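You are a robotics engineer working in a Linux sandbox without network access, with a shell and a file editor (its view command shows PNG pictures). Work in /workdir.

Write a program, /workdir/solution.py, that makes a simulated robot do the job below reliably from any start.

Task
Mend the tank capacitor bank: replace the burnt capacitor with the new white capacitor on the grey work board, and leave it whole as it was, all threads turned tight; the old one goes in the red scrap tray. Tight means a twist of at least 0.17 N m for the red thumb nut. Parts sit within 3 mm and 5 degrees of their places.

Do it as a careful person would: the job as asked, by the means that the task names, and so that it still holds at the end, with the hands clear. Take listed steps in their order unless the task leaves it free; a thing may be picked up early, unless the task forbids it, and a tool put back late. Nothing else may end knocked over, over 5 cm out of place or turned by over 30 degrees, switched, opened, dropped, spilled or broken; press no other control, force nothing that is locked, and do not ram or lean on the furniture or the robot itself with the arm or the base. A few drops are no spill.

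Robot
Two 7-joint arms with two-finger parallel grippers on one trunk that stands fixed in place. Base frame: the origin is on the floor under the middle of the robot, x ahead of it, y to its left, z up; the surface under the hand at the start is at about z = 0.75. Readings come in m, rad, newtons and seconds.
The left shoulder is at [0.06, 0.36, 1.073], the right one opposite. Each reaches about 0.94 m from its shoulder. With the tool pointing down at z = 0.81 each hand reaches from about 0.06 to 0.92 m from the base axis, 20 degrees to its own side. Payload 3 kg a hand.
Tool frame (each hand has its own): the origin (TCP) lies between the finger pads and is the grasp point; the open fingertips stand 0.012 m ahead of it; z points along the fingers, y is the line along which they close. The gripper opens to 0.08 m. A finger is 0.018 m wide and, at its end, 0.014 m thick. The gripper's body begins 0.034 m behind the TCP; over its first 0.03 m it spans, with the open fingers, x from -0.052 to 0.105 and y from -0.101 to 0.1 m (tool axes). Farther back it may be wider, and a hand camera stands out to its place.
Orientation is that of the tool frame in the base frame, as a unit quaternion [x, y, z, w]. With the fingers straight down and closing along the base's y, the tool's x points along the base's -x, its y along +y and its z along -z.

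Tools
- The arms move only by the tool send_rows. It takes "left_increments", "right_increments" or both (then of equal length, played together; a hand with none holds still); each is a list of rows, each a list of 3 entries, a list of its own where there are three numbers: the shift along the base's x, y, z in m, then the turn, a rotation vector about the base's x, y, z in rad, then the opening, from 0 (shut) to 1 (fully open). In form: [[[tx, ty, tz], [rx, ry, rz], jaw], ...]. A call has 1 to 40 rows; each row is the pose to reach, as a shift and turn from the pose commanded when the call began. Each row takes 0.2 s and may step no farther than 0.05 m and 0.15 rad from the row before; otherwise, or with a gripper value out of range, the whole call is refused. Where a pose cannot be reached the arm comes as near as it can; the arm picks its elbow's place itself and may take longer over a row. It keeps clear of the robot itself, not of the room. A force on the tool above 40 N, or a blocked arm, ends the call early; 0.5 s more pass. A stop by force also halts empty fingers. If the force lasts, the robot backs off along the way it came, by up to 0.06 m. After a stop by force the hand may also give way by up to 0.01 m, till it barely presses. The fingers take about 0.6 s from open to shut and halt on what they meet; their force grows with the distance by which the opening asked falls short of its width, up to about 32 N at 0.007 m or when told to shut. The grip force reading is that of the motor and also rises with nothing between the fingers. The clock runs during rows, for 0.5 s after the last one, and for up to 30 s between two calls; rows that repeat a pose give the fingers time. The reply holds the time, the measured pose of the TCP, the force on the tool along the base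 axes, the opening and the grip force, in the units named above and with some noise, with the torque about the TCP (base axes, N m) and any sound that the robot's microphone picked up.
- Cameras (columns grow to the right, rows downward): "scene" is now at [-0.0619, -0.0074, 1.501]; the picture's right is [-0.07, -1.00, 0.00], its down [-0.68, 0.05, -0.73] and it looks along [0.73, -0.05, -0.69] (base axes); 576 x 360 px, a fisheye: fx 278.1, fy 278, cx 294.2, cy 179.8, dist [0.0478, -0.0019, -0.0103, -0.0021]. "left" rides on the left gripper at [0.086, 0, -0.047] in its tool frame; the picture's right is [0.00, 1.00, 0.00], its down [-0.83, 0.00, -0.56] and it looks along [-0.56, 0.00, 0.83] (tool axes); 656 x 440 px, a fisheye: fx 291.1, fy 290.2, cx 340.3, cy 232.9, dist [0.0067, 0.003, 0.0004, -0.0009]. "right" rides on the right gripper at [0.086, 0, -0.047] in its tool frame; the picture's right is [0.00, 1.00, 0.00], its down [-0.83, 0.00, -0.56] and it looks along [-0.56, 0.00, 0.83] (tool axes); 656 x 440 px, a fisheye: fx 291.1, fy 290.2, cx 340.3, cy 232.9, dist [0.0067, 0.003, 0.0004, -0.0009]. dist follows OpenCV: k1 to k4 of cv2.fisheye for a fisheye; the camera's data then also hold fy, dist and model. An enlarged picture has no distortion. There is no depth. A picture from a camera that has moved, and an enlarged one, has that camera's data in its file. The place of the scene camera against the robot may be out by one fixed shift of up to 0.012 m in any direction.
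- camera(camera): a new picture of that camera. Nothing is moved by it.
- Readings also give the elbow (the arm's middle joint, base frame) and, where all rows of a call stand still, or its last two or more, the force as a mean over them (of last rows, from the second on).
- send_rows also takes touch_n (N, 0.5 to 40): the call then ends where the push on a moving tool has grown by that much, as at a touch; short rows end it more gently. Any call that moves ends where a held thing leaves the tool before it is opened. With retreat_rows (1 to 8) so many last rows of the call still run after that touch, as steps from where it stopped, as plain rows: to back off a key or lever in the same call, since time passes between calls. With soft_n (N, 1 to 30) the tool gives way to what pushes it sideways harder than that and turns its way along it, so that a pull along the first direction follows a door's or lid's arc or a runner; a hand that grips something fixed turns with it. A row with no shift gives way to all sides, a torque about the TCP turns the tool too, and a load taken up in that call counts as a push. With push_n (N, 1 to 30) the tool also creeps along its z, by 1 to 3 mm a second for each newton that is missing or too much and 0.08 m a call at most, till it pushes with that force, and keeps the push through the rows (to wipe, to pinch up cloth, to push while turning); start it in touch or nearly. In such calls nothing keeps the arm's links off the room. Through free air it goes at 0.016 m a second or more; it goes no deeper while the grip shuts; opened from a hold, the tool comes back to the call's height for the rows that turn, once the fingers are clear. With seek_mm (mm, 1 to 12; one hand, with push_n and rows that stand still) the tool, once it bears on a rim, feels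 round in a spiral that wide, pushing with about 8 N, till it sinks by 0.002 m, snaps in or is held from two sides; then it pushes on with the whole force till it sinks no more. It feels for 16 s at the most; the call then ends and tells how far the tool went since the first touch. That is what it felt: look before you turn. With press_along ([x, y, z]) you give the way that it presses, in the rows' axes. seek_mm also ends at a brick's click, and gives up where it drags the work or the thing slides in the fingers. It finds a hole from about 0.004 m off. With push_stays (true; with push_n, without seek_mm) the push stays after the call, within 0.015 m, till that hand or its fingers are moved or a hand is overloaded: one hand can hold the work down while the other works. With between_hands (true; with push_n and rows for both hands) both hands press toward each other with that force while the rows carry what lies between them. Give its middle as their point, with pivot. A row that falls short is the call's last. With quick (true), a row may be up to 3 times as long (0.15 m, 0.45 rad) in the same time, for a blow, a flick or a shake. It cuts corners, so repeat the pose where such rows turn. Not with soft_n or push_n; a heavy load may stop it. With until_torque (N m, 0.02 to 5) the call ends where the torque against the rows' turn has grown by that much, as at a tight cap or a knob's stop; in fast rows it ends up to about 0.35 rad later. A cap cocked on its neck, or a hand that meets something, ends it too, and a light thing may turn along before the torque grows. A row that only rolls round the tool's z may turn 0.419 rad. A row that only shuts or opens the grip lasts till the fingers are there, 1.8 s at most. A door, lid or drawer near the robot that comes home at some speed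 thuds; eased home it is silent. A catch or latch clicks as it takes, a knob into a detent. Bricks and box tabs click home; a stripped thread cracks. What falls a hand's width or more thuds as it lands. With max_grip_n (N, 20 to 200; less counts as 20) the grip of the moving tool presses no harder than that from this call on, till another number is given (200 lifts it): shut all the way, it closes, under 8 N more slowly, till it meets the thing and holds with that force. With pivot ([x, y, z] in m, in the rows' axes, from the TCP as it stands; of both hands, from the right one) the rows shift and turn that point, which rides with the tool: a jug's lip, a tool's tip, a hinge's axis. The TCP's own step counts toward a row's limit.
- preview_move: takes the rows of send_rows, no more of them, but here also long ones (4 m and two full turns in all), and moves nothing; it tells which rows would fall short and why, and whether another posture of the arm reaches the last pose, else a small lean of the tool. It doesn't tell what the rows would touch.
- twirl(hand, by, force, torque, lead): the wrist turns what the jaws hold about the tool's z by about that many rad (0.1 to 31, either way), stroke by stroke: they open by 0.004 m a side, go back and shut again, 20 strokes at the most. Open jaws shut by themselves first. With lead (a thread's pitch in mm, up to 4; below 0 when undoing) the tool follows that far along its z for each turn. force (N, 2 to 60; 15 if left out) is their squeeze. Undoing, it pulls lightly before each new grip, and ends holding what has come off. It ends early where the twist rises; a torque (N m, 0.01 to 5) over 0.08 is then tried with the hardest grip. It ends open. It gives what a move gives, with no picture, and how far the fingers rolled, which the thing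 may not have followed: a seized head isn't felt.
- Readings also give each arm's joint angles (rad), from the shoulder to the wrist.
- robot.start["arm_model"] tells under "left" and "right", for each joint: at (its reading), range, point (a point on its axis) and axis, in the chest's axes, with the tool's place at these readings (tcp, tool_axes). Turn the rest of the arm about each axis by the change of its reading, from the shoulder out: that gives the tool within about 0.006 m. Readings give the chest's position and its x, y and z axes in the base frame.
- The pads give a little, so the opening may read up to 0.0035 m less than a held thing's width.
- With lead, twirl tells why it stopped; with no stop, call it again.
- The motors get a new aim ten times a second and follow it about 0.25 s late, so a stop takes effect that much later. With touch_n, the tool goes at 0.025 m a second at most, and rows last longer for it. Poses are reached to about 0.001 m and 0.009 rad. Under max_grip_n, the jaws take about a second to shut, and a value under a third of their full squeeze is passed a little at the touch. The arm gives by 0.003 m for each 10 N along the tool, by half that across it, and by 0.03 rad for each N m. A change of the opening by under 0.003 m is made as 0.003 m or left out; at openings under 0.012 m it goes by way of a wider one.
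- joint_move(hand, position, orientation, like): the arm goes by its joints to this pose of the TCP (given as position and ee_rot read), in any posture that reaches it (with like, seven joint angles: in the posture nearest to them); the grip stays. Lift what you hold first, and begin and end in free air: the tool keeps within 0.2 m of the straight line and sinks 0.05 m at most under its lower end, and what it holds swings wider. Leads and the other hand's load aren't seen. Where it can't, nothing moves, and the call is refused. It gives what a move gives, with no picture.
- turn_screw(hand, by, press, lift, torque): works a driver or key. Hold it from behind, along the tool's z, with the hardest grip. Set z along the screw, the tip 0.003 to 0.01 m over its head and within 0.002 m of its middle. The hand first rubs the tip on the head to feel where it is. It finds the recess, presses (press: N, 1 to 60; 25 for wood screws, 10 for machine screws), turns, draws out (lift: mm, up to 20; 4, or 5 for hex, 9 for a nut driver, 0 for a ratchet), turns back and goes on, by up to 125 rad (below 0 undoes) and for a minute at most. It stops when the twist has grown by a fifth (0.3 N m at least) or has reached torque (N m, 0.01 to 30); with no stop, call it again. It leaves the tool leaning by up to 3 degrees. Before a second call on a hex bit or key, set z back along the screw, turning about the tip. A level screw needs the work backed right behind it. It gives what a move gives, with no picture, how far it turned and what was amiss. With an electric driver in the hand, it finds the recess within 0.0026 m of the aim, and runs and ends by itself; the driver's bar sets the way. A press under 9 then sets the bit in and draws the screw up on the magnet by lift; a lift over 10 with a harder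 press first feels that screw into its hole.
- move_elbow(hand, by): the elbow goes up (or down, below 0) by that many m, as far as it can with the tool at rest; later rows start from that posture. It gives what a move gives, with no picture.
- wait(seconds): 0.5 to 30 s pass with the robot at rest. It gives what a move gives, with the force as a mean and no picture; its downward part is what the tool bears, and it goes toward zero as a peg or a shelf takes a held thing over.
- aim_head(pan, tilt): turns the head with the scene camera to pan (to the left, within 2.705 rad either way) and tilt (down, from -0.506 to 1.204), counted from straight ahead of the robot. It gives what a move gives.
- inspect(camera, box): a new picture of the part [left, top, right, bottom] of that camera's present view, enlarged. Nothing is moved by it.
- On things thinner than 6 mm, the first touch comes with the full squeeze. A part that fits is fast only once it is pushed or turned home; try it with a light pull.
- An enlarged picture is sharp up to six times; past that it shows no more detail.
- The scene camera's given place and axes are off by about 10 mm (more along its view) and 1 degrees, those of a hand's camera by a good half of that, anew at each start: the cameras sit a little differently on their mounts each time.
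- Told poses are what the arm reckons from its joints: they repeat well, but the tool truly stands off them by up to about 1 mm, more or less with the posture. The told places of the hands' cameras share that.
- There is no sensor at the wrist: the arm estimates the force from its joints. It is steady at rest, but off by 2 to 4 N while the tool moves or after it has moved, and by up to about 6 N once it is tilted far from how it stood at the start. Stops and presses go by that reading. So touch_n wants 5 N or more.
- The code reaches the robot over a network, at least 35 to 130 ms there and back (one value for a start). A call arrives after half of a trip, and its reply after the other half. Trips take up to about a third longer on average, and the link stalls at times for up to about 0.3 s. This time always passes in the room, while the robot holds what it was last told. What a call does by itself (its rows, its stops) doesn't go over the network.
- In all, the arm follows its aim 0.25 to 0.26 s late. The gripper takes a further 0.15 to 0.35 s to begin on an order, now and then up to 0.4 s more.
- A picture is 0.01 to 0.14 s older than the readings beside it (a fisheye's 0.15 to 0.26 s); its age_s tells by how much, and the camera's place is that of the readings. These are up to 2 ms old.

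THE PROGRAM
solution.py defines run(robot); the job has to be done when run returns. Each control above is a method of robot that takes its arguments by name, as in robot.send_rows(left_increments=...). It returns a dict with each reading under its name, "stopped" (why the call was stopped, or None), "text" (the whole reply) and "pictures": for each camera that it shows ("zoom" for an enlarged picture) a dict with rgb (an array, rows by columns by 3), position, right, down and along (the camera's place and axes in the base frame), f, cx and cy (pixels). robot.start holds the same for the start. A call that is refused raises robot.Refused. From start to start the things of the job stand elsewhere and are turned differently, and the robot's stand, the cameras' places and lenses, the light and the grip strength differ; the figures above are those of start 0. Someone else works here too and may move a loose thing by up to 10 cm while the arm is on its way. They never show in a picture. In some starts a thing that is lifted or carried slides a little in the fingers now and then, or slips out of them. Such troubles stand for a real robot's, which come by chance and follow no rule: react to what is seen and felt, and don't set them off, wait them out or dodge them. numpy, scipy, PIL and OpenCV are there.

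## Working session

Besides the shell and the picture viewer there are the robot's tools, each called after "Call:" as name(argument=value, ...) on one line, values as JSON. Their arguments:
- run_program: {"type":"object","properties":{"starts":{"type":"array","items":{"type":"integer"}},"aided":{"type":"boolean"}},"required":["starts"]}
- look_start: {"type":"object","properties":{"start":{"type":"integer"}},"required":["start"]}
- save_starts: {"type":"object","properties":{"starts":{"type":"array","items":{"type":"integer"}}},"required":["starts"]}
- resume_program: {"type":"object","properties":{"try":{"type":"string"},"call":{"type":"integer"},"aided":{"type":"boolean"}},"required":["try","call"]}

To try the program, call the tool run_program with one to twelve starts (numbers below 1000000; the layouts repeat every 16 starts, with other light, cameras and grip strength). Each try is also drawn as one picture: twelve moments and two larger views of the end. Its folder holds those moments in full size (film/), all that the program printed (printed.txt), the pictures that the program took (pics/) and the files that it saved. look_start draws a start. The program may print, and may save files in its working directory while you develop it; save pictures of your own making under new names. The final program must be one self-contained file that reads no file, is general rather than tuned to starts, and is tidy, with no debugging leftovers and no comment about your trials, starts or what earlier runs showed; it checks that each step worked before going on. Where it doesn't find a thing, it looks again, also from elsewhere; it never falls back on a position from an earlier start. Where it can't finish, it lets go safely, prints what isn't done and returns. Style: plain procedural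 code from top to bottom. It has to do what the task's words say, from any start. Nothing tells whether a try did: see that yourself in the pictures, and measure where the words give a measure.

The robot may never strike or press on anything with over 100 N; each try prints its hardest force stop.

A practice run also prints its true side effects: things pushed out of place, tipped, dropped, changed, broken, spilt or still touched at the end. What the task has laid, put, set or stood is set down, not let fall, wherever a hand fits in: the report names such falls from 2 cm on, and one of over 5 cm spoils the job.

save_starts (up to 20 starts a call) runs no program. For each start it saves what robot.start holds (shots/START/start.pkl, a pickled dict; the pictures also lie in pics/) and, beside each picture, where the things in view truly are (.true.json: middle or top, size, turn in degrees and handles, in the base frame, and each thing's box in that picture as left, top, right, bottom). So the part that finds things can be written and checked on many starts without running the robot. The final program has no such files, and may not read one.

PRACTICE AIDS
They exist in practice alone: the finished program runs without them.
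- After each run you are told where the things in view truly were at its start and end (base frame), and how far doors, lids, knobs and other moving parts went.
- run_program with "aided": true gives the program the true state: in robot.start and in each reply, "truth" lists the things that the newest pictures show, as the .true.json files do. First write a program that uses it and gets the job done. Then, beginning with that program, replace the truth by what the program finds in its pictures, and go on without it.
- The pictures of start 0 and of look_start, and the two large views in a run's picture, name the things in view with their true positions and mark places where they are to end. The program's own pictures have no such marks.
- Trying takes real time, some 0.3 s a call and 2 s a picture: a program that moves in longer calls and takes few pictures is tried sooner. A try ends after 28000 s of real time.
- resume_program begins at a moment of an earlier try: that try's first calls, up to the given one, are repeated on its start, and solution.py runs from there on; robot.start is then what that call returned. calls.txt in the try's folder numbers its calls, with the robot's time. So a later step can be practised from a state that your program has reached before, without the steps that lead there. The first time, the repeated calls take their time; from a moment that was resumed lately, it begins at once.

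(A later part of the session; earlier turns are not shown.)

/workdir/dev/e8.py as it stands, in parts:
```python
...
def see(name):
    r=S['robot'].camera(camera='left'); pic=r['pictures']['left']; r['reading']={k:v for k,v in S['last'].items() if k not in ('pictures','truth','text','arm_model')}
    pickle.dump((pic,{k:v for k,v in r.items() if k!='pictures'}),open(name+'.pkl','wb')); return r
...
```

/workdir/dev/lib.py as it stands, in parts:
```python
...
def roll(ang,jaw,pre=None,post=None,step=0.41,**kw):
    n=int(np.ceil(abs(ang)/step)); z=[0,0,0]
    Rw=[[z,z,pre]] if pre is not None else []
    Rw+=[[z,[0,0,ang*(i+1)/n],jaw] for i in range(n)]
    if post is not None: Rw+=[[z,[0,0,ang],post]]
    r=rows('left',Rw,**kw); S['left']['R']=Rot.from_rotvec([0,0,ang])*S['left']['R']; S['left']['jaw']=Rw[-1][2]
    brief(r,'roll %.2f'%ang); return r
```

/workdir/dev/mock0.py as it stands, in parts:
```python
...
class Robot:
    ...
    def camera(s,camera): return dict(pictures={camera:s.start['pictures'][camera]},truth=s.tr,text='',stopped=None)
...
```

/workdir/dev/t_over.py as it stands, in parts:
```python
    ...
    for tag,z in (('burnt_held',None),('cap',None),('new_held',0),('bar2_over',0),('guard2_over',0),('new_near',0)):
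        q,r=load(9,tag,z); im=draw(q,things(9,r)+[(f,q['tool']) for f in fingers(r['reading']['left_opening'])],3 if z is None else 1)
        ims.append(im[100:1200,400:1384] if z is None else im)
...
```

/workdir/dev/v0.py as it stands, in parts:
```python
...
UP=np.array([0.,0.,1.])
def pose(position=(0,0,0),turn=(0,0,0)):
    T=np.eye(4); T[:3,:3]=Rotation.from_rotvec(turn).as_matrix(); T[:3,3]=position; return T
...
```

```bash
mkdir -p /workdir/src; cd /workdir; cat > src/a_model.py <<'E'
"""Replaces the burnt capacitor of the tank capacitor bank, working with the left arm.

Every part is modelled as a few convex solids. Their outlines are fitted to the hand camera's
pictures, and grips, resting places and paths are planned on a height map of that model.
Poses are 4 x 4 matrices in the base frame. The bank and the board have x along their length,
y toward the robot and z = 0 on top of the board.
"""
from functools import lru_cache
from itertools import islice, product

import cv2
import numpy as np
from numpy.linalg import inv, norm
from scipy.spatial.transform import Rotation

UP = np.array([0.0, 0.0, 1.0])
FINGERS_DOWN = np.diag([-1.0, 1.0, -1.0])
LEFT_SHOULDER = np.array([0.06, 0.36, 1.073])
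RIGHT_HAND_REST = np.array([0.42, -0.36, 1.10])
WRIST_SWEEP = 5.4          # how far the wrist can roll, rad
FULL_OPENING = 0.08
FINGER_ROOM = 0.012        # how much wider than a part the fingers open
TABLE_HEIGHT = 0.75
MAP_CORNER = np.array([0.0, -0.8])
MAP_CELLS = (1600, 1400)   # rows along y and columns along x, a millimetre each

BOARD_THICKNESS = 0.006
STUDS = (-0.084, 0.084)
CUPS = (-0.054, -0.018, 0.018, 0.054)
CAPACITOR_SEAT, BAR_SEAT, SLEEVE_SEAT, GUARD_SEAT, NUT_SEAT = 0.014, 0.060, 0.063, 0.081, 0.0848
THREAD_LENGTH = 0.006
THREAD_PITCH = 0.001
NUT_TORQUE = 0.23          # with a margin over the 0.17 N m asked for

SEEN = 0.5                 # share of an outline that has to be found in a picture
ON_SURFACE = (0.01, 0.01, 0, 0, 0, 0.2)
ANYHOW = (0.01, 0.01, 0.01, 0.3, 0.3, 0.3)
IN_FINGERS = (0.002, 0, 0.005, 0, 0.1, 0)
ALONG_STUD = (0.0002, 0.0002, 0.01, 0, 0, 0)
CAMERA_PLAY = (0.01, 0.01, 0.02, 0.02, 0.02, 0.02)

world = {}


class Unfinished(Exception):
    """The job cannot go on."""


class Slipped(Exception):
    """The held part has left the fingers."""


# ---------------------------------------------------------------- geometry

def pose(position=(0, 0, 0), turn=(0, 0, 0)):
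    result = np.eye(4)
    result[:3, :3] = Rotation.from_rotvec(turn).as_matrix()
    result[:3, 3] = position
    return result


def carry(frame, points):
    return np.asarray(points) @ frame[:3, :3].T + frame[:3, 3]


def nudged(frame, shift=(0, 0, 0), turn=(0, 0, 0)):
    """The pose shifted along the base axes and turned about its own origin."""
    result = pose(frame[:3, 3] + shift, turn)
    result[:3, :3] = result[:3, :3] @ frame[:3, :3]
    return result


def at_height(frame, height):
    return nudged(frame, UP * (height - frame[2, 3]))


def turn_between(start, goal):
    return Rotation.from_matrix(goal[:3, :3] @ start[:3, :3].T).as_rotvec()


def distance(first, second):
    return norm(first[:3, 3] - second[:3, 3])


def yaw_of(frame):
    return np.arctan2(frame[1, 0], frame[0, 0])


def lean_of(frame):
    return np.arccos(np.clip(frame[2, 2], -1, 1))


def wrap(angle):
    return (angle + np.pi) % (2 * np.pi) - np.pi


def unit(vectors):
    return vectors / np.maximum(norm(vectors, axis=-1, keepdims=True), 1e-12)


def ramp(value, zero, one):
    return np.clip((value - zero) / (one - zero), 0, 1)


# ---------------------------------------------------------------- the parts

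def prism(plan, low, high, colour=None, hollow=False):
    """An upright convex solid: its planes, points along its edges and points that fill it."""
    bottom, top = (np.c_[plan, np.full(len(plan), height)] for height in (low, high))
    sides = unit(np.cross(np.roll(top, -1, 0) - top, UP))
    points, ways, faces = [], [], []
    for i, side in enumerate(sides):
        j = (i + 1) % len(sides)
        for start, end, other in ((top[i], top[j], UP), (bottom[i], bottom[j], -UP),
                                  (bottom[i], top[i], sides[i - 1])):
            count = int(np.clip(np.ceil(norm(end - start) / 0.003), 1, 50))
            points += [start + (end - start) * (k + 0.5) / count for k in range(count)]
            ways += [unit(end - start)] * count
            faces += [(side, other)] * count
    normals = np.vstack([sides, UP, -UP])
    offsets = np.r_[(sides * top).sum(1), high, -low]
    spans = [np.linspace(a, b, int((b - a) / 0.005) + 2)
             for a, b in zip(np.min(plan, 0), np.max(plan, 0))]
    grid = np.stack(np.meshgrid(*spans, np.linspace(low, high, 3)), -1).reshape(-1, 3)
    corners = np.vstack([bottom, top])
    bulk = np.vstack([corners, grid[(grid @ normals.T < offsets + 1e-6).all(1)]])
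    return dict(points=np.array(points), ways=np.array(ways), faces=np.array(faces), bulk=bulk,
                normals=normals, offsets=offsets, corners=corners, colour=colour, hollow=hollow)


def disc(diameter, low, high, colour=None, x=0.0):
    angles = np.arange(24) * np.pi / 12
    radius = 0.503 * diameter
    return prism(np.c_[x + radius * np.cos(angles), radius * np.sin(angles)], low, high, colour)


def block(xs, ys, low, high, **looks):
    (left, right), (near, far) = sorted(xs), sorted(ys)
    return prism([(left, near), (right, near), (right, far), (left, far)], low, high, **looks)


def slab(length, width, low, high, **looks):
    return block((-length / 2, length / 2), (-width / 2, width / 2), low, high, **looks)


def shape(*solids, slop=0.0012, **handling):
    """A kind of thing. Its first solid is the one by whose colour it is searched for.

    slop is how far its true outline may lie off the model. A part that is handled has the width
    and the top of its grip, a place on the board's frame to be parked near, and its form.
    """
    filled = [solid for solid in solids if not solid["hollow"]]
    return dict(handling, slop=slop, filled=filled,
                marks=[solid for solid in solids if solid["colour"]],
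                bulk=np.vstack([solid["bulk"] for solid in filled]),
                normals=np.vstack([solid["normals"] for solid in filled]),
                offsets=np.concatenate([solid["offsets"] for solid in filled]),
                firsts=np.cumsum([0] + [len(solid["offsets"]) for solid in filled[:-1]]))


NUT = shape(disc(0.0244, 0.0038, 0.013, "red"), disc(0.012, 0, 0.0038),
            width=0.0244, top=0.013, parking=(0.13, 0.077), form="disc")
SLEEVE = shape(disc(0.018, 0, 0.018, "blue"),
               width=0.018, top=0.018, parking=(0.0, 0.077), form="roller")
CAPACITOR = shape(disc(0.026, 0.0435, 0.046, "blue"), disc(0.0255, 0, 0.0435, "any"),
                  disc(0.005, 0.046, 0.053),
                  width=0.026, top=0.046, parking=(-0.12, 0.077), form="roller")
BURNT = shape(disc(0.026, 0, 0.046, "dark"), disc(0.005, 0.046, 0.053),
              width=0.026, top=0.046, parking=(-0.12, 0.077), form="roller")
BAR = shape(slab(0.02, 0.02, 0.003, 0.017, colour="red"), slab(0.19, 0.02, 0, 0.003, colour="any"),
            width=0.02, top=0.017, parking=(0.0, 0.12), form="strip")
GUARD = shape(slab(0.196, 0.034, 0, 0.004, colour="yellow"), slab(0.05, 0.012, 0.004, 0.019),
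              width=0.05, top=0.019, parking=(0.0, 0.157), form="strip")
BASE = shape(slab(0.196, 0.08, 0.0132, 0.0136, colour="brown"), slab(0.196, 0.08, 0, 0.0132),
             *[disc(0.006, 0.0136, 0.099, x=x) for x in STUDS],
             *[disc(0.033, 0.0136, 0.020, x=x) for x in CUPS], form="strip")
TRAY = shape(slab(0.098, 0.098, 0, 0.028, colour="red", hollow=True), slab(0.1, 0.1, 0, 0.004),
             *[block((x, 0.88 * x), (-0.05, 0.05), 0, 0.028) for x in (-0.05, 0.05)],
             *[block((-0.05, 0.05), (y, 0.88 * y), 0, 0.028) for y in (-0.05, 0.05)],
             slop=0.003, form="box")
# The board comes with its two rails and with the room taken by the leaflet that leans behind it.
BOARD = shape(slab(0.64, 0.2, -BOARD_THICKNESS, 0, colour="grey"),
              *[block((x - 0.006, x + 0.006), (-0.078, 0.053), 0, 0.01) for x in (0.16, 0.26)],
              *[block((-0.35, 0.10), (-0.116 - 0.009 * k, -0.125 - 0.009 * k), 0, 0.0177 * (k + 1))
                for k in range(15)], slop=0.003)
HAND_BODY = block((-0.055, 0.108), (-0.103, 0.103), -0.15, -0.032)["bulk"]


@lru_cache(maxsize=None)
def fingers(millimetres):
    half = millimetres / 2000
    return shape(*[block((-side, side), (sign * (half + inner), sign * (half + outer)), low, high)
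                   for sign in (1, -1)
                   for side, inner, outer, low, high in ((0.009, 0, 0.0145, -0.010, 0.012),
                                                         (0.011, 0.004, 0.036, -0.034, -0.010))])


def add_thing(name, kind, place=None):
    """Enters a thing in the model. Its place is a seat (x, z) on the bank, a word, or None."""
    thing = dict(name=name, shape=kind, place=place, pose=None)
    world["things"].append(thing)
    return thing


def is_seat(place):
    return isinstance(place, tuple)


def seat_pose(seat):
    return world["base"]["pose"] @ pose((seat[0], 0, seat[1]))


def seated():
    return [thing for thing in world["things"] if is_seat(thing["place"])]


def set_bank(base_pose):
    world["base"]["pose"] = base_pose
    for thing in seated():
        thing["pose"] = seat_pose(thing["place"])


def others(*things):
    """All things of known pose but the given ones."""
    names = [thing["name"] for thing in things if thing]
    return [thing for thing in world["things"]
            if thing["pose"] is not None and thing["name"] not in names]


def relief(things):
    """A height map of the table with these things on it, each a little wider than it is."""
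    heights = np.full(MAP_CELLS, world["table"], np.float32)
    solids = [carry(thing["pose"], solid["corners"])
              for thing in things for solid in thing["shape"]["filled"]]
    for corners in sorted(solids, key=lambda corners: corners[:, 2].max()):
        cells = np.rint((corners[:, :2] - MAP_CORNER) * 1000).astype(np.int32)
        cv2.fillConvexPoly(heights, cv2.convexHull(cells), float(corners[:, 2].max()))
    return cv2.dilate(heights, np.ones((3, 3), np.uint8))


def floor_under(points, heights):
    cells = np.rint((points[..., :2] - MAP_CORNER) * 1000).astype(int)
    return heights[cells[..., 1].clip(0, MAP_CELLS[0] - 1), cells[..., 0].clip(0, MAP_CELLS[1] - 1)]


def clearance(points, heights):
    return (points[:, 2] - floor_under(points, heights)).min()


E
cat > src/b_see.py <<'E'
# ---------------------------------------------------------------- seeing

def prepared(picture, hand=None):
    """A picture with balanced colours; one of the left hand's has that hand's pose with it."""
    picture = dict(picture, hand=hand, image=(picture["rgb"] * world["gain"]).astype(np.float32))
    correct_camera(picture)
    return picture


def correct_camera(picture):
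    """Sets the camera's place and axes, allowing for how it really sits on the hand."""
    turn = picture["hand"]["pose"][:3, :3] if picture["hand"] else np.zeros((3, 3))
    told = np.array([picture["right"], picture["down"], picture["along"]]).T
    picture["eye"] = picture["position"] + turn @ world["mount"][:3]
    picture["axes"] = Rotation.from_rotvec(turn @ world["mount"][3:]).as_matrix() @ told


def take_picture():
    opening = round(world["reading"]["left_opening"] * 1000)
    picture = world["robot"].camera(camera="left")["pictures"]["left"]
    return prepared(picture, dict(pose=tool(), shape=fingers(opening)))


def project(picture, points):
    x, y, z = np.moveaxis((points - picture["eye"]) @ picture["axes"], -1, 0)
    radius = np.maximum(np.hypot(x, y), 1e-9)
    angle = np.arctan2(radius, z)
    scale = angle * np.polyval([*picture["dist"][::-1], 1], angle ** 2) / radius
    return np.stack([picture["cx"] + picture["f"] * x * scale,
                     picture["cy"] + picture["fy"] * y * scale], -1).astype(np.float32)


def sample(picture, image, points):
    return cv2.remap(image, project(picture, points), None, cv2.INTER_LINEAR)


def in_view(picture, points):
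    rows, columns = picture["image"].shape[:2]
    pixels = project(picture, points)
    rays = unit(points - picture["eye"])
    inside = (pixels > 4).all(-1) & (pixels < (columns - 5, rows - 5)).all(-1)
    inside &= rays @ picture["axes"][:, 2] > np.cos(1.08)
    if picture["hand"]:
        inside &= rays @ picture["hand"]["pose"][:3, 2] > np.cos(1.22)
    return inside


def unhidden(picture, points, things):
    """Which points are in view with none of these things, and no finger, in front of them."""
    free = in_view(picture, points)
    nearly_there = 1 - 0.003 / norm(points - picture["eye"], axis=1, keepdims=True)
    for thing in things + ([picture["hand"]] if picture["hand"] else []):
        kind, frame = thing["shape"], inv(thing["pose"])
        eye = carry(frame, picture["eye"])
        slopes = (carry(frame, points) - eye) @ kind["normals"].T + 1e-12
        crossings = (kind["offsets"] - kind["normals"] @ eye) / slopes
        enter = np.maximum.reduceat(np.where(slopes < 0, crossings, 0), kind["firsts"], axis=1)
        leave = np.minimum.reduceat(np.where(slopes > 0, crossings, 1), kind["firsts"], axis=1)
        free &= ~(enter < np.minimum(leave, nearly_there)).any(1)
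    return free


def likeness(rgb, colour):
    """How much these balanced pixels look like the named colour, from 0 to 1."""
    red, green, blue = np.moveaxis(rgb, -1, 0)
    level = rgb.max(-1)
    saturation = (level - rgb.min(-1)) / (level + 0.03)
    if colour == "dark":
        return ramp(rgb.mean(-1), 0.27, 0.17) * ramp(red - 2.5 * green, 0.05, 0.0)
    if colour == "grey":
        return ramp(saturation, 0.2, 0.1) * ramp(level, 0.2, 0.3)
    hue = np.degrees(np.arctan2(1.732 * (green - blue), 2 * red - green - blue))
    middle, span, pale, full = {"red": (0, 10, 0.35, 0.5), "yellow": (51, 12, 0.35, 0.5),
                                "blue": (-132, 28, 0.14, 0.26), "brown": (14, 22, 0.12, 0.25)}[colour]
    return ramp(np.abs(hue - middle), span + 5, span - 2) * ramp(saturation, pale, full)


def outline(solid, frame, eye):
    """Points on a solid's silhouette as seen from the eye, with the outward direction at each."""
    sights = solid["points"] - carry(inv(frame), eye)
    facing = (solid["faces"] * sights[:, None]).sum(-1) < 0
    rim = facing[:, 0] != facing[:, 1]
    outward = unit(np.cross(solid["ways"][rim], sights[rim]))
    outward *= np.sign((outward * solid["faces"][rim].sum(1)).sum(1, keepdims=True))
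    return carry(frame, solid["points"][rim]), outward @ frame[:3, :3].T


def edge_offsets(picture, points, outward, colour, reach):
    """How far outward of each point the colour ends in the picture; NaN where no edge is in reach."""
    blur = 4
    step = norm(points - picture["eye"], axis=1) / picture["f"] / 2
    count = int(reach / np.median(step)) + blur + 2
    offsets = np.arange(-count, count + 1) * step[:, None]
    rgb = sample(picture, picture["image"], points[:, None] + outward[:, None] * offsets[..., None])
    offsets = offsets[:, blur:-blur]
    score = np.sqrt(norm(rgb[:, :-2 * blur] - rgb[:, 2 * blur:], axis=-1))
    score *= 1 - 0.5 * (offsets / offsets[:, -1:]) ** 2
    if colour == "any":
        score *= 0.5
    else:
        like = likeness(rgb, colour)
        score *= like[:, :-2 * blur] * (1.15 - like[:, 2 * blur:])
    each, best = np.arange(len(points)), score.argmax(1)
    across = rgb[each[:, None], best[:, None] + np.arange(2 * blur + 1)]
    jump = across[:, :1] - across[:, -1:]
    inner = ((across - across[:, -1:]) * jump).sum(-1) / np.maximum((jump ** 2).sum(-1), 1e-9)
    found = offsets[each, best] + (inner.clip(0, 1).sum(1) - 0.5 - blur) * step
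    return np.where(score[each, best] > 0.15, found, np.nan)


def edge_equations(group, pictures, reach, axes):
    """Relates the edges found to small moves of the group and of the camera on the hand.

    Also gives the share of the visible outline that lies on an edge, or None if little shows.
    """
    rows, offsets, shares = [np.zeros((0, 12))], [np.zeros(0)], []
    centre, things = group[0]["pose"][:3, 3], others(*group) + group
    for picture, thing in product(pictures, group):
        for solid in thing["shape"]["marks"]:
            points, outward = outline(solid, thing["pose"], picture["eye"])
            free = unhidden(picture, points + 0.0007 * outward, things)
            if free.mean() < 0.25:
                break
            points, outward = points[free], outward[free]
            found = edge_offsets(picture, points, outward, solid["colour"], reach)
            slop = thing["shape"]["slop"] + 0.002 * norm(points - picture["eye"], axis=1)
            shares.append(np.mean(np.abs(found) < slop))
            turn = picture["hand"]["pose"][:3, :3]
            row = np.c_[outward @ axes, np.cross(points - centre, outward) @ axes,
                        -outward @ turn, -np.cross(points - picture["eye"], outward) @ turn]
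            rows.append(row[np.isfinite(found)])
            offsets.append(found[np.isfinite(found)])
    return np.vstack(rows), np.concatenate(offsets), np.mean(shares) if shares else None


def fit(group, pictures, freedom, reach=0.004, axes=np.eye(3), camera_play=np.zeros(6)):
    """Moves a rigid group of things until its outlines lie on the edges in the pictures.

    freedom holds the expected shifts and turns along the given axes; with camera_play the
    camera's seat on the hand is tuned as well. Returns the first thing's pose and the share of
    the outline that was found, which is None if the group is out of sight.
    """
    stiffness = (0.0003 / np.maximum(np.r_[freedom, camera_play], 1e-8)) ** 2
    moved = np.r_[np.zeros(6), world["mount"] * (np.array(camera_play) > 0)]
    finest = 1.25 * group[0]["shape"]["slop"]
    spans = np.geomspace(reach, finest, 2 + int(2 * np.log2(max(reach / finest, 1))))
    for span in [*spans, finest]:
        rows, offsets, share = edge_equations(group, pictures, span, axes)
        change = np.zeros(12)
        for _ in range(5):
            weighted = rows.T / (1 + ((offsets - rows @ change) / (span / 4)) ** 2)
            change = np.linalg.solve(weighted @ rows + np.diag(stiffness),
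                                     weighted @ offsets - stiffness * moved)
        moved += change
        first = group[0]["pose"]
        motion = nudged(first, axes @ change[:3], axes @ change[3:6]) @ inv(first)
        group = [dict(thing, pose=motion @ thing["pose"]) for thing in group]
        if np.any(camera_play):
            world["mount"] = moved[6:].copy()
            for picture in pictures:
                correct_camera(picture)
    return group[0]["pose"], share


def is_seen(share):
    return share is not None and share >= SEEN


def patches(picture, thing, height):
    """Patches of the thing's colour that no other thing explains, taken to lie this far above
    whatever is beneath them. Each is its middle, its length and its direction."""
    mark, known, cell = thing["shape"]["marks"][0], others(thing), 0.002
    mask = cv2.GaussianBlur(likeness(picture["image"], mark["colour"]), (0, 0), 1.0)
    for other in known:
        for solid in other["shape"]["marks"]:
            corners = carry(other["pose"], solid["corners"])
            if solid["colour"] == mark["colour"] and in_view(picture, corners).any():
                hull = cv2.convexHull(np.rint(project(picture, corners)).astype(np.int32))
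                cv2.fillConvexPoly(mask, hull, 0)
                cv2.polylines(mask, [hull], True, 0, 5)
    xs, ys = np.meshgrid(np.arange(0.3, 1.1, cell), np.arange(-0.5, 0.6, cell))
    ground = np.dstack([xs, ys])
    points = np.dstack([ground, floor_under(ground, relief(known)) + height])
    shown = (sample(picture, mask, points) > 0.5) & in_view(picture, points)
    if world["board"]["pose"] is not None:
        shown &= carry(inv(world["board"]["pose"]), points)[..., 1] > -0.115
    count, labels, sizes, _ = cv2.connectedComponentsWithStats(
        cv2.morphologyEx(shown.astype(np.uint8), cv2.MORPH_CLOSE, np.ones((3, 3), np.uint8)))
    expected = np.ptp(mark["corners"][:, :2], axis=0).prod() / cell ** 2
    misfit = np.abs(np.log(sizes[:, cv2.CC_STAT_AREA] / expected))
    found = []
    for label in sorted(range(1, count), key=misfit.__getitem__):
        patch = points[labels == label]
        middle = np.r_[patch[:, :2].mean(0), np.median(patch[:, 2])]
        if misfit[label] > 2.3 or len(found) == 6:
            break
        if unhidden(picture, middle[None], known)[0]:
            way = np.linalg.eigh(np.cov(patch[:, :2].T))[1][:, 1]
            found.append((middle, np.ptp(patch[:, :2] @ way), np.arctan2(way[1], way[0])))
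    return found


def likely_poses(picture, thing, toppled):
    """Poses in which the thing would account for a patch of its colour."""
    kind = thing["shape"]
    middle = kind["marks"][0]["corners"].mean(0)
    yaw = 0 if thing["pose"] is None else yaw_of(thing["pose"])
    spins = {"strip": sorted(np.arange(-15, 16) * 0.1, key=abs),
             "box": np.arange(6) * np.pi / 12}.get(kind["form"], [0])
    ways = [(middle[2], [pose(turn=UP * (yaw + spin)) for spin in spins])]
    if toppled and kind["form"] == "roller":
        ways.append((kind["width"] / 2,
                     [pose(turn=UP * azimuth) @ pose(turn=(0, lean, 0))
                      for lean in toppled for azimuth in np.arange(12) * np.pi / 6]))
    for height, turns in ways:
        for (centre, _, _), turned in product(patches(picture, thing, height), turns):
            yield nudged(turned, centre - carry(turned, middle))


def search(thing, pictures, toppled=(), freedom=ON_SURFACE, near=None):
    """The pose that explains the pictures best, or None. toppled lists the leans to try."""
    best, best_share = None, SEEN + 0.1
    for guess in likely_poses(pictures[0], thing, toppled):
        if near is None or distance(guess, near) < 0.07:
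            found, share = fit([dict(thing, pose=guess)], pictures, freedom, reach=0.009)
            if share is not None and share > best_share:
                best, best_share = found, share
            if best_share > 0.85 and not toppled:
                break
    return best


E
```

```text
(no output)
```

```bash
cd /workdir; cat > dev/tv.py <<'E'
import pickle,glob,time,sys
exec(open('/workdir/src/a_model.py').read()+open('/workdir/src/b_see.py').read())
from PIL import Image
NOM=pose(); NOM[:3,:3]=np.array([[0,1,0],[-0.8269,0,-0.5624],[-0.5624,0,0.8269]]).T; NOM[:3,3]=[0.086,0,-0.047]
TRUE=pose((0.7636,0.0567,0.756),(0,0,np.pi/4))
def tool_of(pic):
    T=pose(); T[:3,:3]=np.array([pic['right'],pic['down'],pic['along']]).T; T[:3,3]=pic['position']; T=T@inv(NOM); T[:3,:3]=Rotation.from_matrix(T[:3,:3]).as_matrix(); return T
def load(f):
    pic,r=pickle.load(open(f,'rb')); o=r['reading']['left_opening']
    return prepared(pic,dict(pose=tool_of(pic),shape=fingers(round(o*1000)))),r
def reset(T=TRUE):
    world.clear(); world.update(things=[],gain=np.ones(3)/255,mount=np.zeros(6),table=0.75)
    world['board']=add_thing('board',BOARD); world['base']=add_thing('base',BASE); world['board']['pose']=T
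    for i,x in enumerate(CUPS): add_thing('cap%d'%i,BURNT if i==1 else CAPACITOR,(x,CAPACITOR_SEAT))
    add_thing('bar',BAR,(0,BAR_SEAT)); add_thing('guard',GUARD,(0,GUARD_SEAT))
    for i,x in enumerate(STUDS): add_thing('sleeve%d'%i,SLEEVE,(x,SLEEVE_SEAT)); add_thing('nut%d'%i,NUT,(x,NUT_SEAT))
    set_bank(T)
def named(n): return [t for t in world['things'] if t['name']==n][0]
def balance(pic):
    pts=carry(world['base']['pose'],[(x,y,0) for x in np.linspace(-.25,.25,40) for y in (.06,.07,.08)])
    pts=pts[unhidden(pic,pts,others())]
    world['gain']=world['gain']*0.55/np.median(sample(pic,pic['image'],pts[None])[0],0)
def draw(pic,things,scale=2):
    im=cv2.resize(np.ascontiguousarray(pic['rgb']),None,fx=scale,fy=scale,interpolation=cv2.INTER_CUBIC)
    for t in things:
        for s in t['shape']['marks']:
            P,n=outline(s,t['pose'],pic['eye']); k=unhidden(pic,P+n*0.0007,others(*things)+things); P,n=P[k],n[k]
            if not len(P): continue
            off=edge_offsets(pic,P,n,s['colour'],0.0015)
            for (u,v),o in zip(project(pic,P),off):
                cv2.circle(im,(int(((u+.5)*scale-.5)*16),int(((v+.5)*scale-.5)*16)),14,(0,255,0) if abs(o)<0.0015 else (255,0,255),-1,cv2.LINE_AA,4)
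    return im
E
cat > dev/tv_cal.py <<'E'
exec(open('/workdir/dev/tv.py').read())
out={}
for s in (2,6,7,9,13):
    reset(nudged(TRUE,(0.004,-0.003,0),(0,0,0.02))); t0=time.time()
    p,r=load(f'runs/010_start{s}/c0.pkl'); balance(p)
    for order in ([0,1,3,4,6],[0,1,3,6],[0,1,3,4],list(range(10))):
        world['mount']=np.zeros(6); set_bank(nudged(TRUE,(0.004,-0.003,0),(0,0,0.02))); pics=[]; sh=[]
        for k in order:
            pics.append(load(f'runs/010_start{s}/c{k}.pkl')[0])
            group=[world['base'],named('guard'),named('nut0'),named('nut1')]
            T,share=fit(group,pics,(0.02,0.02,0,0,0,0.1),0.016,camera_play=CAMERA_PLAY); set_bank(T); sh.append(round(share,2))
        m=world['mount']; print(s,len(order),(m[:3]*1e3).round(2),np.degrees(m[3:]).round(2),((T-TRUE)[:3,3]*1e3).round(2),round(np.degrees(yaw_of(T))-45,2),sh[-5:],round(time.time()-t0,1))
    out[s]=(world['mount'],T,world['gain'])
    for name,g in (('base',[world['base']]),('guard',[named('guard')]),('nuts',[named('nut0'),named('nut1')])):
        res=[]
        for p in pics:
            F,share=fit(g,[p],(0.003,0.003,0,0,0,0.03)); D=inv(g[0]['pose'])@F; res.append([D[0,3]*1e3,D[1,3]*1e3,np.degrees(yaw_of(D)),share or 0])
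        res=np.array(res); print('   ',name,res.mean(0).round(2),res.std(0).round(2),abs(res).max(0).round(2),res[:,3].min().round(2))
    F,share=fit([world['board']],pics[:1],(0.05,0.05,0,0,0,0.2),0.04); print('    board',((inv(T)@F)[:3,3]*1e3).round(1),np.degrees(yaw_of(inv(T)@F)).round(2),share)
pickle.dump(out,open('dev/cal.pkl','wb'))
E
python dev/tv_cal.py
```

```text
2 5 [  4.73   6.25 -19.75] [ 0.11 -0.   -0.46] [-1.09  1.07  0.  ] 0.13 [np.float64(0.75), np.float64(0.85), np.float64(0.87), np.float64(0.9), np.float64(0.9)] 1.0
2 4 [  5.03   5.98 -19.62] [ 0.06 -0.09 -0.48] [-1.17  1.14  0.  ] 0.11 [np.float64(0.75), np.float64(0.85), np.float64(0.87), np.float64(0.88)] 1.7
2 4 [  4.69   6.59 -19.74] [ 0.18  0.02 -0.43] [-1.1   1.14  0.  ] 0.12 [np.float64(0.75), np.float64(0.85), np.float64(0.87), np.float64(0.9)] 2.3
2 10 [  4.63   6.41 -19.81] [ 0.11  0.02 -0.4 ] [-1.01  1.08 -0.  ] 0.08 [np.float64(0.92), np.float64(0.92), np.float64(0.93), np.float64(0.94), np.float64(0.94)] 5.8
    base [-0.    0.02  0.02  0.99] [0.31 0.57 0.15 0.02] [0.72 1.64 0.25 1.  ] 0.94
    guard [ 0.22 -0.22 -0.04  0.87] [0.46 0.15 0.1  0.13] [1.24 0.45 0.22 1.  ] 0.61
    nuts [ 0.02 -0.03 -0.01  0.95] [0.3  0.26 0.09 0.09] [0.63 0.54 0.24 1.  ] 0.72
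    board [-0.1 -0.  -0. ] 0.1 0.8284313725490197
6 5 [10.21 -0.43 -2.48] [-0.33  0.2  -0.18] [ 0.36 -0.37 -0.  ] -0.03 [np.float64(0.95), np.float64(0.97), np.float64(0.97), np.float64(0.97), np.float64(0.96)] 1.0
6 4 [10.25 -0.38 -2.45] [-0.31  0.19 -0.18] [ 0.38 -0.34 -0.  ] -0.03 [np.float64(0.95), np.float64(0.97), np.float64(0.97), np.float64(0.95)] 1.6
6 4 [ 9.98 -0.51 -2.44] [-0.33  0.24 -0.17] [ 0.38 -0.47 -0.  ] -0.03 [np.float64(0.95), np.float64(0.97), np.float64(0.97), np.float64(0.97)] 2.3
6 10 [10.19 -0.51 -2.31] [-0.32  0.19 -0.21] [ 0.3  -0.45 -0.  ] 0.03 [np.float64(0.98), np.float64(0.97), np.float64(0.97), np.float64(0.97), np.float64(0.97)] 6.0
    base [ 0.04 -0.2   0.06  0.99] [0.42 0.76 0.09 0.02] [1.03 2.4  0.21 1.  ] 0.93
    guard [ 0.03 -0.06 -0.02  0.95] [0.46 0.18 0.12 0.06] [1.11 0.35 0.29 1.  ] 0.79
    nuts [-0.06  0.08 -0.07  0.97] [0.37 0.16 0.25 0.05] [1.07 0.37 0.72 1.  ] 0.83
    board [ 0.2 -0.6 -0. ] 0.07 0.8431372549019608
7 5 [-5.01  1.87  1.13] [ 0.14 -0.09 -0.56] [1.12 0.53 0.  ] -0.13 [np.float64(0.94), np.float64(0.95), np.float64(0.96), np.float64(0.97), np.float64(0.96)] 1.0
7 4 [-4.96  1.9   1.18] [ 0.14 -0.12 -0.56] [ 1.16  0.55 -0.  ] -0.12 [np.float64(0.94), np.float64(0.95), np.float64(0.96), np.float64(0.95)] 1.7
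7 4 [-5.14  1.74  1.15] [ 0.12 -0.07 -0.56] [ 1.12  0.45 -0.  ] -0.12 [np.float64(0.94), np.float64(0.95), np.float64(0.96), np.float64(0.97)] 2.3
7 10 [-4.99  1.62  1.09] [ 0.12 -0.07 -0.65] [ 0.99  0.66 -0.  ] -0.01 [np.float64(0.98), np.float64(0.97), np.float64(0.97), np.float64(0.97), np.float64(0.97)] 6.0
    base [ 0.   -0.24  0.06  0.98] [0.25 0.53 0.07 0.01] [0.39 1.78 0.17 1.  ] 0.94
    guard [ 0.11  0.02 -0.03  0.95] [0.22 0.22 0.09 0.06] [0.58 0.55 0.18 1.  ] 0.79
    nuts [ 0.01  0.08 -0.06  0.97] [0.18 0.19 0.2  0.06] [0.42 0.55 0.59 1.  ] 0.83
    board [ 0.2 -0.4 -0. ] 0.17 0.8627450980392157
9 5 [-9.72 -3.74  4.44] [-0.57  0.18  0.31] [ 0.31 -1.01  0.  ] -0.03 [np.float64(0.94), np.float64(0.96), np.float64(0.97), np.float64(0.98), np.float64(0.97)] 1.0
9 4 [-9.64 -3.8   4.47] [-0.58  0.18  0.3 ] [ 0.31 -0.92  0.  ] -0.04 [np.float64(0.94), np.float64(0.96), np.float64(0.97), np.float64(0.96)] 1.6
9 4 [-9.84 -3.89  4.45] [-0.58  0.18  0.31] [ 0.38 -1.13  0.  ] -0.03 [np.float64(0.94), np.float64(0.96), np.float64(0.97), np.float64(0.98)] 2.3
9 10 [-9.89 -3.73  4.35] [-0.56  0.22  0.32] [ 0.27 -1.02 -0.  ] -0.03 [np.float64(0.98), np.float64(0.97), np.float64(0.97), np.float64(0.97), np.float64(0.97)] 5.6
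    base [-0.1  -0.2   0.03  0.99] [0.17 0.57 0.09 0.02] [0.39 1.87 0.21 1.  ] 0.93
    guard [ 0.09 -0.04 -0.06  0.96] [0.29 0.14 0.09 0.06] [0.6  0.24 0.25 1.  ] 0.78
    nuts [ 0.03  0.01 -0.04  0.97] [0.15 0.13 0.18 0.05] [0.3  0.25 0.56 1.  ] 0.84
    board [-0.2 -0.3  0. ] 0.08 0.8627450980392157
13 5 [-6.93 -1.35  8.97] [-0.45 -0.51 -0.28] [-0.99 -0.18 -0.  ] -0.09 [np.float64(0.94), np.float64(0.96), np.float64(0.96), np.float64(0.97), np.float64(0.96)] 0.9
13 4 [-6.96 -1.4   9.04] [-0.48 -0.5  -0.29] [-0.9  -0.09  0.  ] -0.09 [np.float64(0.94), np.float64(0.96), np.float64(0.96), np.float64(0.95)] 1.5
13 4 [-6.99 -1.55  8.97] [-0.45 -0.52 -0.29] [-0.97 -0.37  0.  ] -0.06 [np.float64(0.94), np.float64(0.96), np.float64(0.96), np.float64(0.97)] 2.1
13 10 [-7.12 -1.35  8.9 ] [-0.45 -0.48 -0.28] [-0.93 -0.22 -0.  ] -0.06 [np.float64(0.98), np.float64(0.97), np.float64(0.97), np.float64(0.97), np.float64(0.97)] 5.4
    base [-0.12 -0.02  0.02  1.  ] [0.19 0.14 0.07 0.01] [0.5  0.22 0.14 1.  ] 0.99
    guard [ 0.3  -0.06 -0.07  0.95] [0.46 0.18 0.09 0.07] [1.46 0.28 0.31 1.  ] 0.77
    nuts [ 0.04  0.07 -0.08  0.98] [0.16 0.17 0.19 0.05] [0.4  0.33 0.63 1.  ] 0.84
    board [-0.4 -0.3  0. ] 0.09 0.8578431372549019
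```

```bash
cd /workdir; cat > dev/t1.py <<'E'
exec(open('/workdir/dev/tv.py').read())
cal=pickle.load(open('dev/cal.pkl','rb'))
for s in (6,2):
    reset(cal[s][1]); world['mount'],world['gain']=cal[s][0],cal[s][2]; ims=[]
    for k in range(10):
        p,r=load(f'runs/010_start{s}/c{k}.pkl'); line=[]
        for name,g in (('base',[world['base']]),('guard',[named('guard')]),('nuts',[named('nut0'),named('nut1')]),('all',[world['base']]+seated())):
            F,share=fit(g,[p],(0.003,0.003,0,0,0,0.03)); D=inv(g[0]['pose'])@F; line.append('%s %5.2f %5.2f %5.2f %.2f'%(name,D[0,3]*1e3,D[1,3]*1e3,np.degrees(yaw_of(D)),share or 0))
        print(s,k,' | '.join(line))
        if k in (4,7): ims.append(draw(p,[world['base']]+seated(),3)[100:1100])
    if s==6: Image.fromarray(np.vstack(ims)).save('m.png')
E
python dev/t1.py
```

```text
6 0 base -0.07 -0.18  0.14 1.00 | guard  0.07 -0.35 -0.22 0.79 | nuts  0.04  0.04 -0.03 1.00 | all -0.02 -0.17  0.01 0.66
6 1 base -0.00  0.24  0.21 0.99 | guard  0.05 -0.15  0.02 0.96 | nuts  0.23  0.14 -0.10 1.00 | all  0.15  0.02  0.01 0.81
6 2 base -0.04  0.31 -0.07 1.00 | guard  0.37 -0.06 -0.02 0.96 | nuts  0.31  0.18 -0.06 1.00 | all  0.17  0.11  0.01 0.84
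6 3 base  0.23  0.39  0.14 1.00 | guard  0.09 -0.00 -0.09 0.93 | nuts  0.09  0.37 -0.03 1.00 | all  0.05  0.22 -0.02 0.80
6 4 base  0.10 -0.12  0.01 1.00 | guard  0.01  0.07 -0.02 1.00 | nuts -0.28  0.18 -0.02 1.00 | all -0.04  0.02 -0.03 0.97
6 5 base -0.06 -0.29  0.03 1.00 | guard -0.06 -0.07 -0.03 1.00 | nuts -0.11 -0.00 -0.03 1.00 | all -0.09 -0.14 -0.02 1.00
6 6 base  0.62  0.12 -0.04 1.00 | guard -0.04  0.06 -0.03 0.99 | nuts  0.03  0.12 -0.05 0.83 | all  0.07  0.08 -0.04 0.91
6 7 base -1.03 -2.40  0.12 0.93 | guard -1.11  0.32  0.29 0.98 | nuts -1.07 -0.26  0.36 1.00 | all -1.09  0.18  0.24 0.86
6 8 base  0.43  0.03 -0.02 1.00 | guard  0.87 -0.09 -0.01 1.00 | nuts  0.19 -0.04 -0.72 0.91 | all  0.31 -0.03 -0.01 0.97
6 9 base  0.23 -0.05  0.10 0.99 | guard  0.04 -0.29 -0.11 0.94 | nuts  0.01  0.05 -0.05 1.00 | all  0.03 -0.12 -0.04 0.81
2 0 base -0.03  0.18 -0.25 1.00 | guard  0.44 -0.14 -0.17 0.61 | nuts  0.06  0.34 -0.01 0.72 | all  0.13  0.13 -0.00 0.53
2 1 base -0.72  0.39 -0.18 1.00 | guard -0.29 -0.13  0.02 0.80 | nuts -0.11  0.19 -0.04 1.00 | all -0.25  0.11  0.01 0.81
2 2 base -0.12 -0.09  0.18 1.00 | guard  0.38 -0.45 -0.03 0.80 | nuts  0.10 -0.05 -0.04 0.98 | all -0.02 -0.17  0.05 0.80
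2 3 base  0.32  0.10  0.23 1.00 | guard  0.15 -0.44 -0.09 0.77 | nuts  0.20  0.12 -0.06 0.96 | all  0.19 -0.07 -0.01 0.78
2 4 base  0.15  0.22  0.01 0.99 | guard  0.44 -0.10 -0.04 1.00 | nuts -0.43 -0.05 -0.03 1.00 | all -0.04  0.01 -0.02 0.96
2 5 base -0.15  0.20  0.01 0.98 | guard -0.30 -0.07 -0.05 1.00 | nuts -0.39 -0.05 -0.05 1.00 | all -0.34  0.01 -0.03 1.00
2 6 base -0.28  0.39 -0.04 1.00 | guard -0.32 -0.21 -0.03 0.99 | nuts -0.12 -0.24 -0.03 0.81 | all -0.20 -0.04 -0.06 0.90
2 7 base  0.35 -1.64  0.08 0.94 | guard  0.47 -0.02  0.18 0.98 | nuts  0.31 -0.54  0.24 1.00 | all  0.30  0.01  0.23 0.89
2 8 base  0.23  0.32 -0.06 1.00 | guard  1.24 -0.20  0.04 0.99 | nuts  0.63 -0.26  0.06 1.00 | all  0.37  0.10  0.09 1.00
2 9 base  0.21  0.16  0.22 1.00 | guard  0.02 -0.41 -0.22 0.80 | nuts -0.00  0.27 -0.13 1.00 | all  0.03  0.02 -0.09 0.82
```

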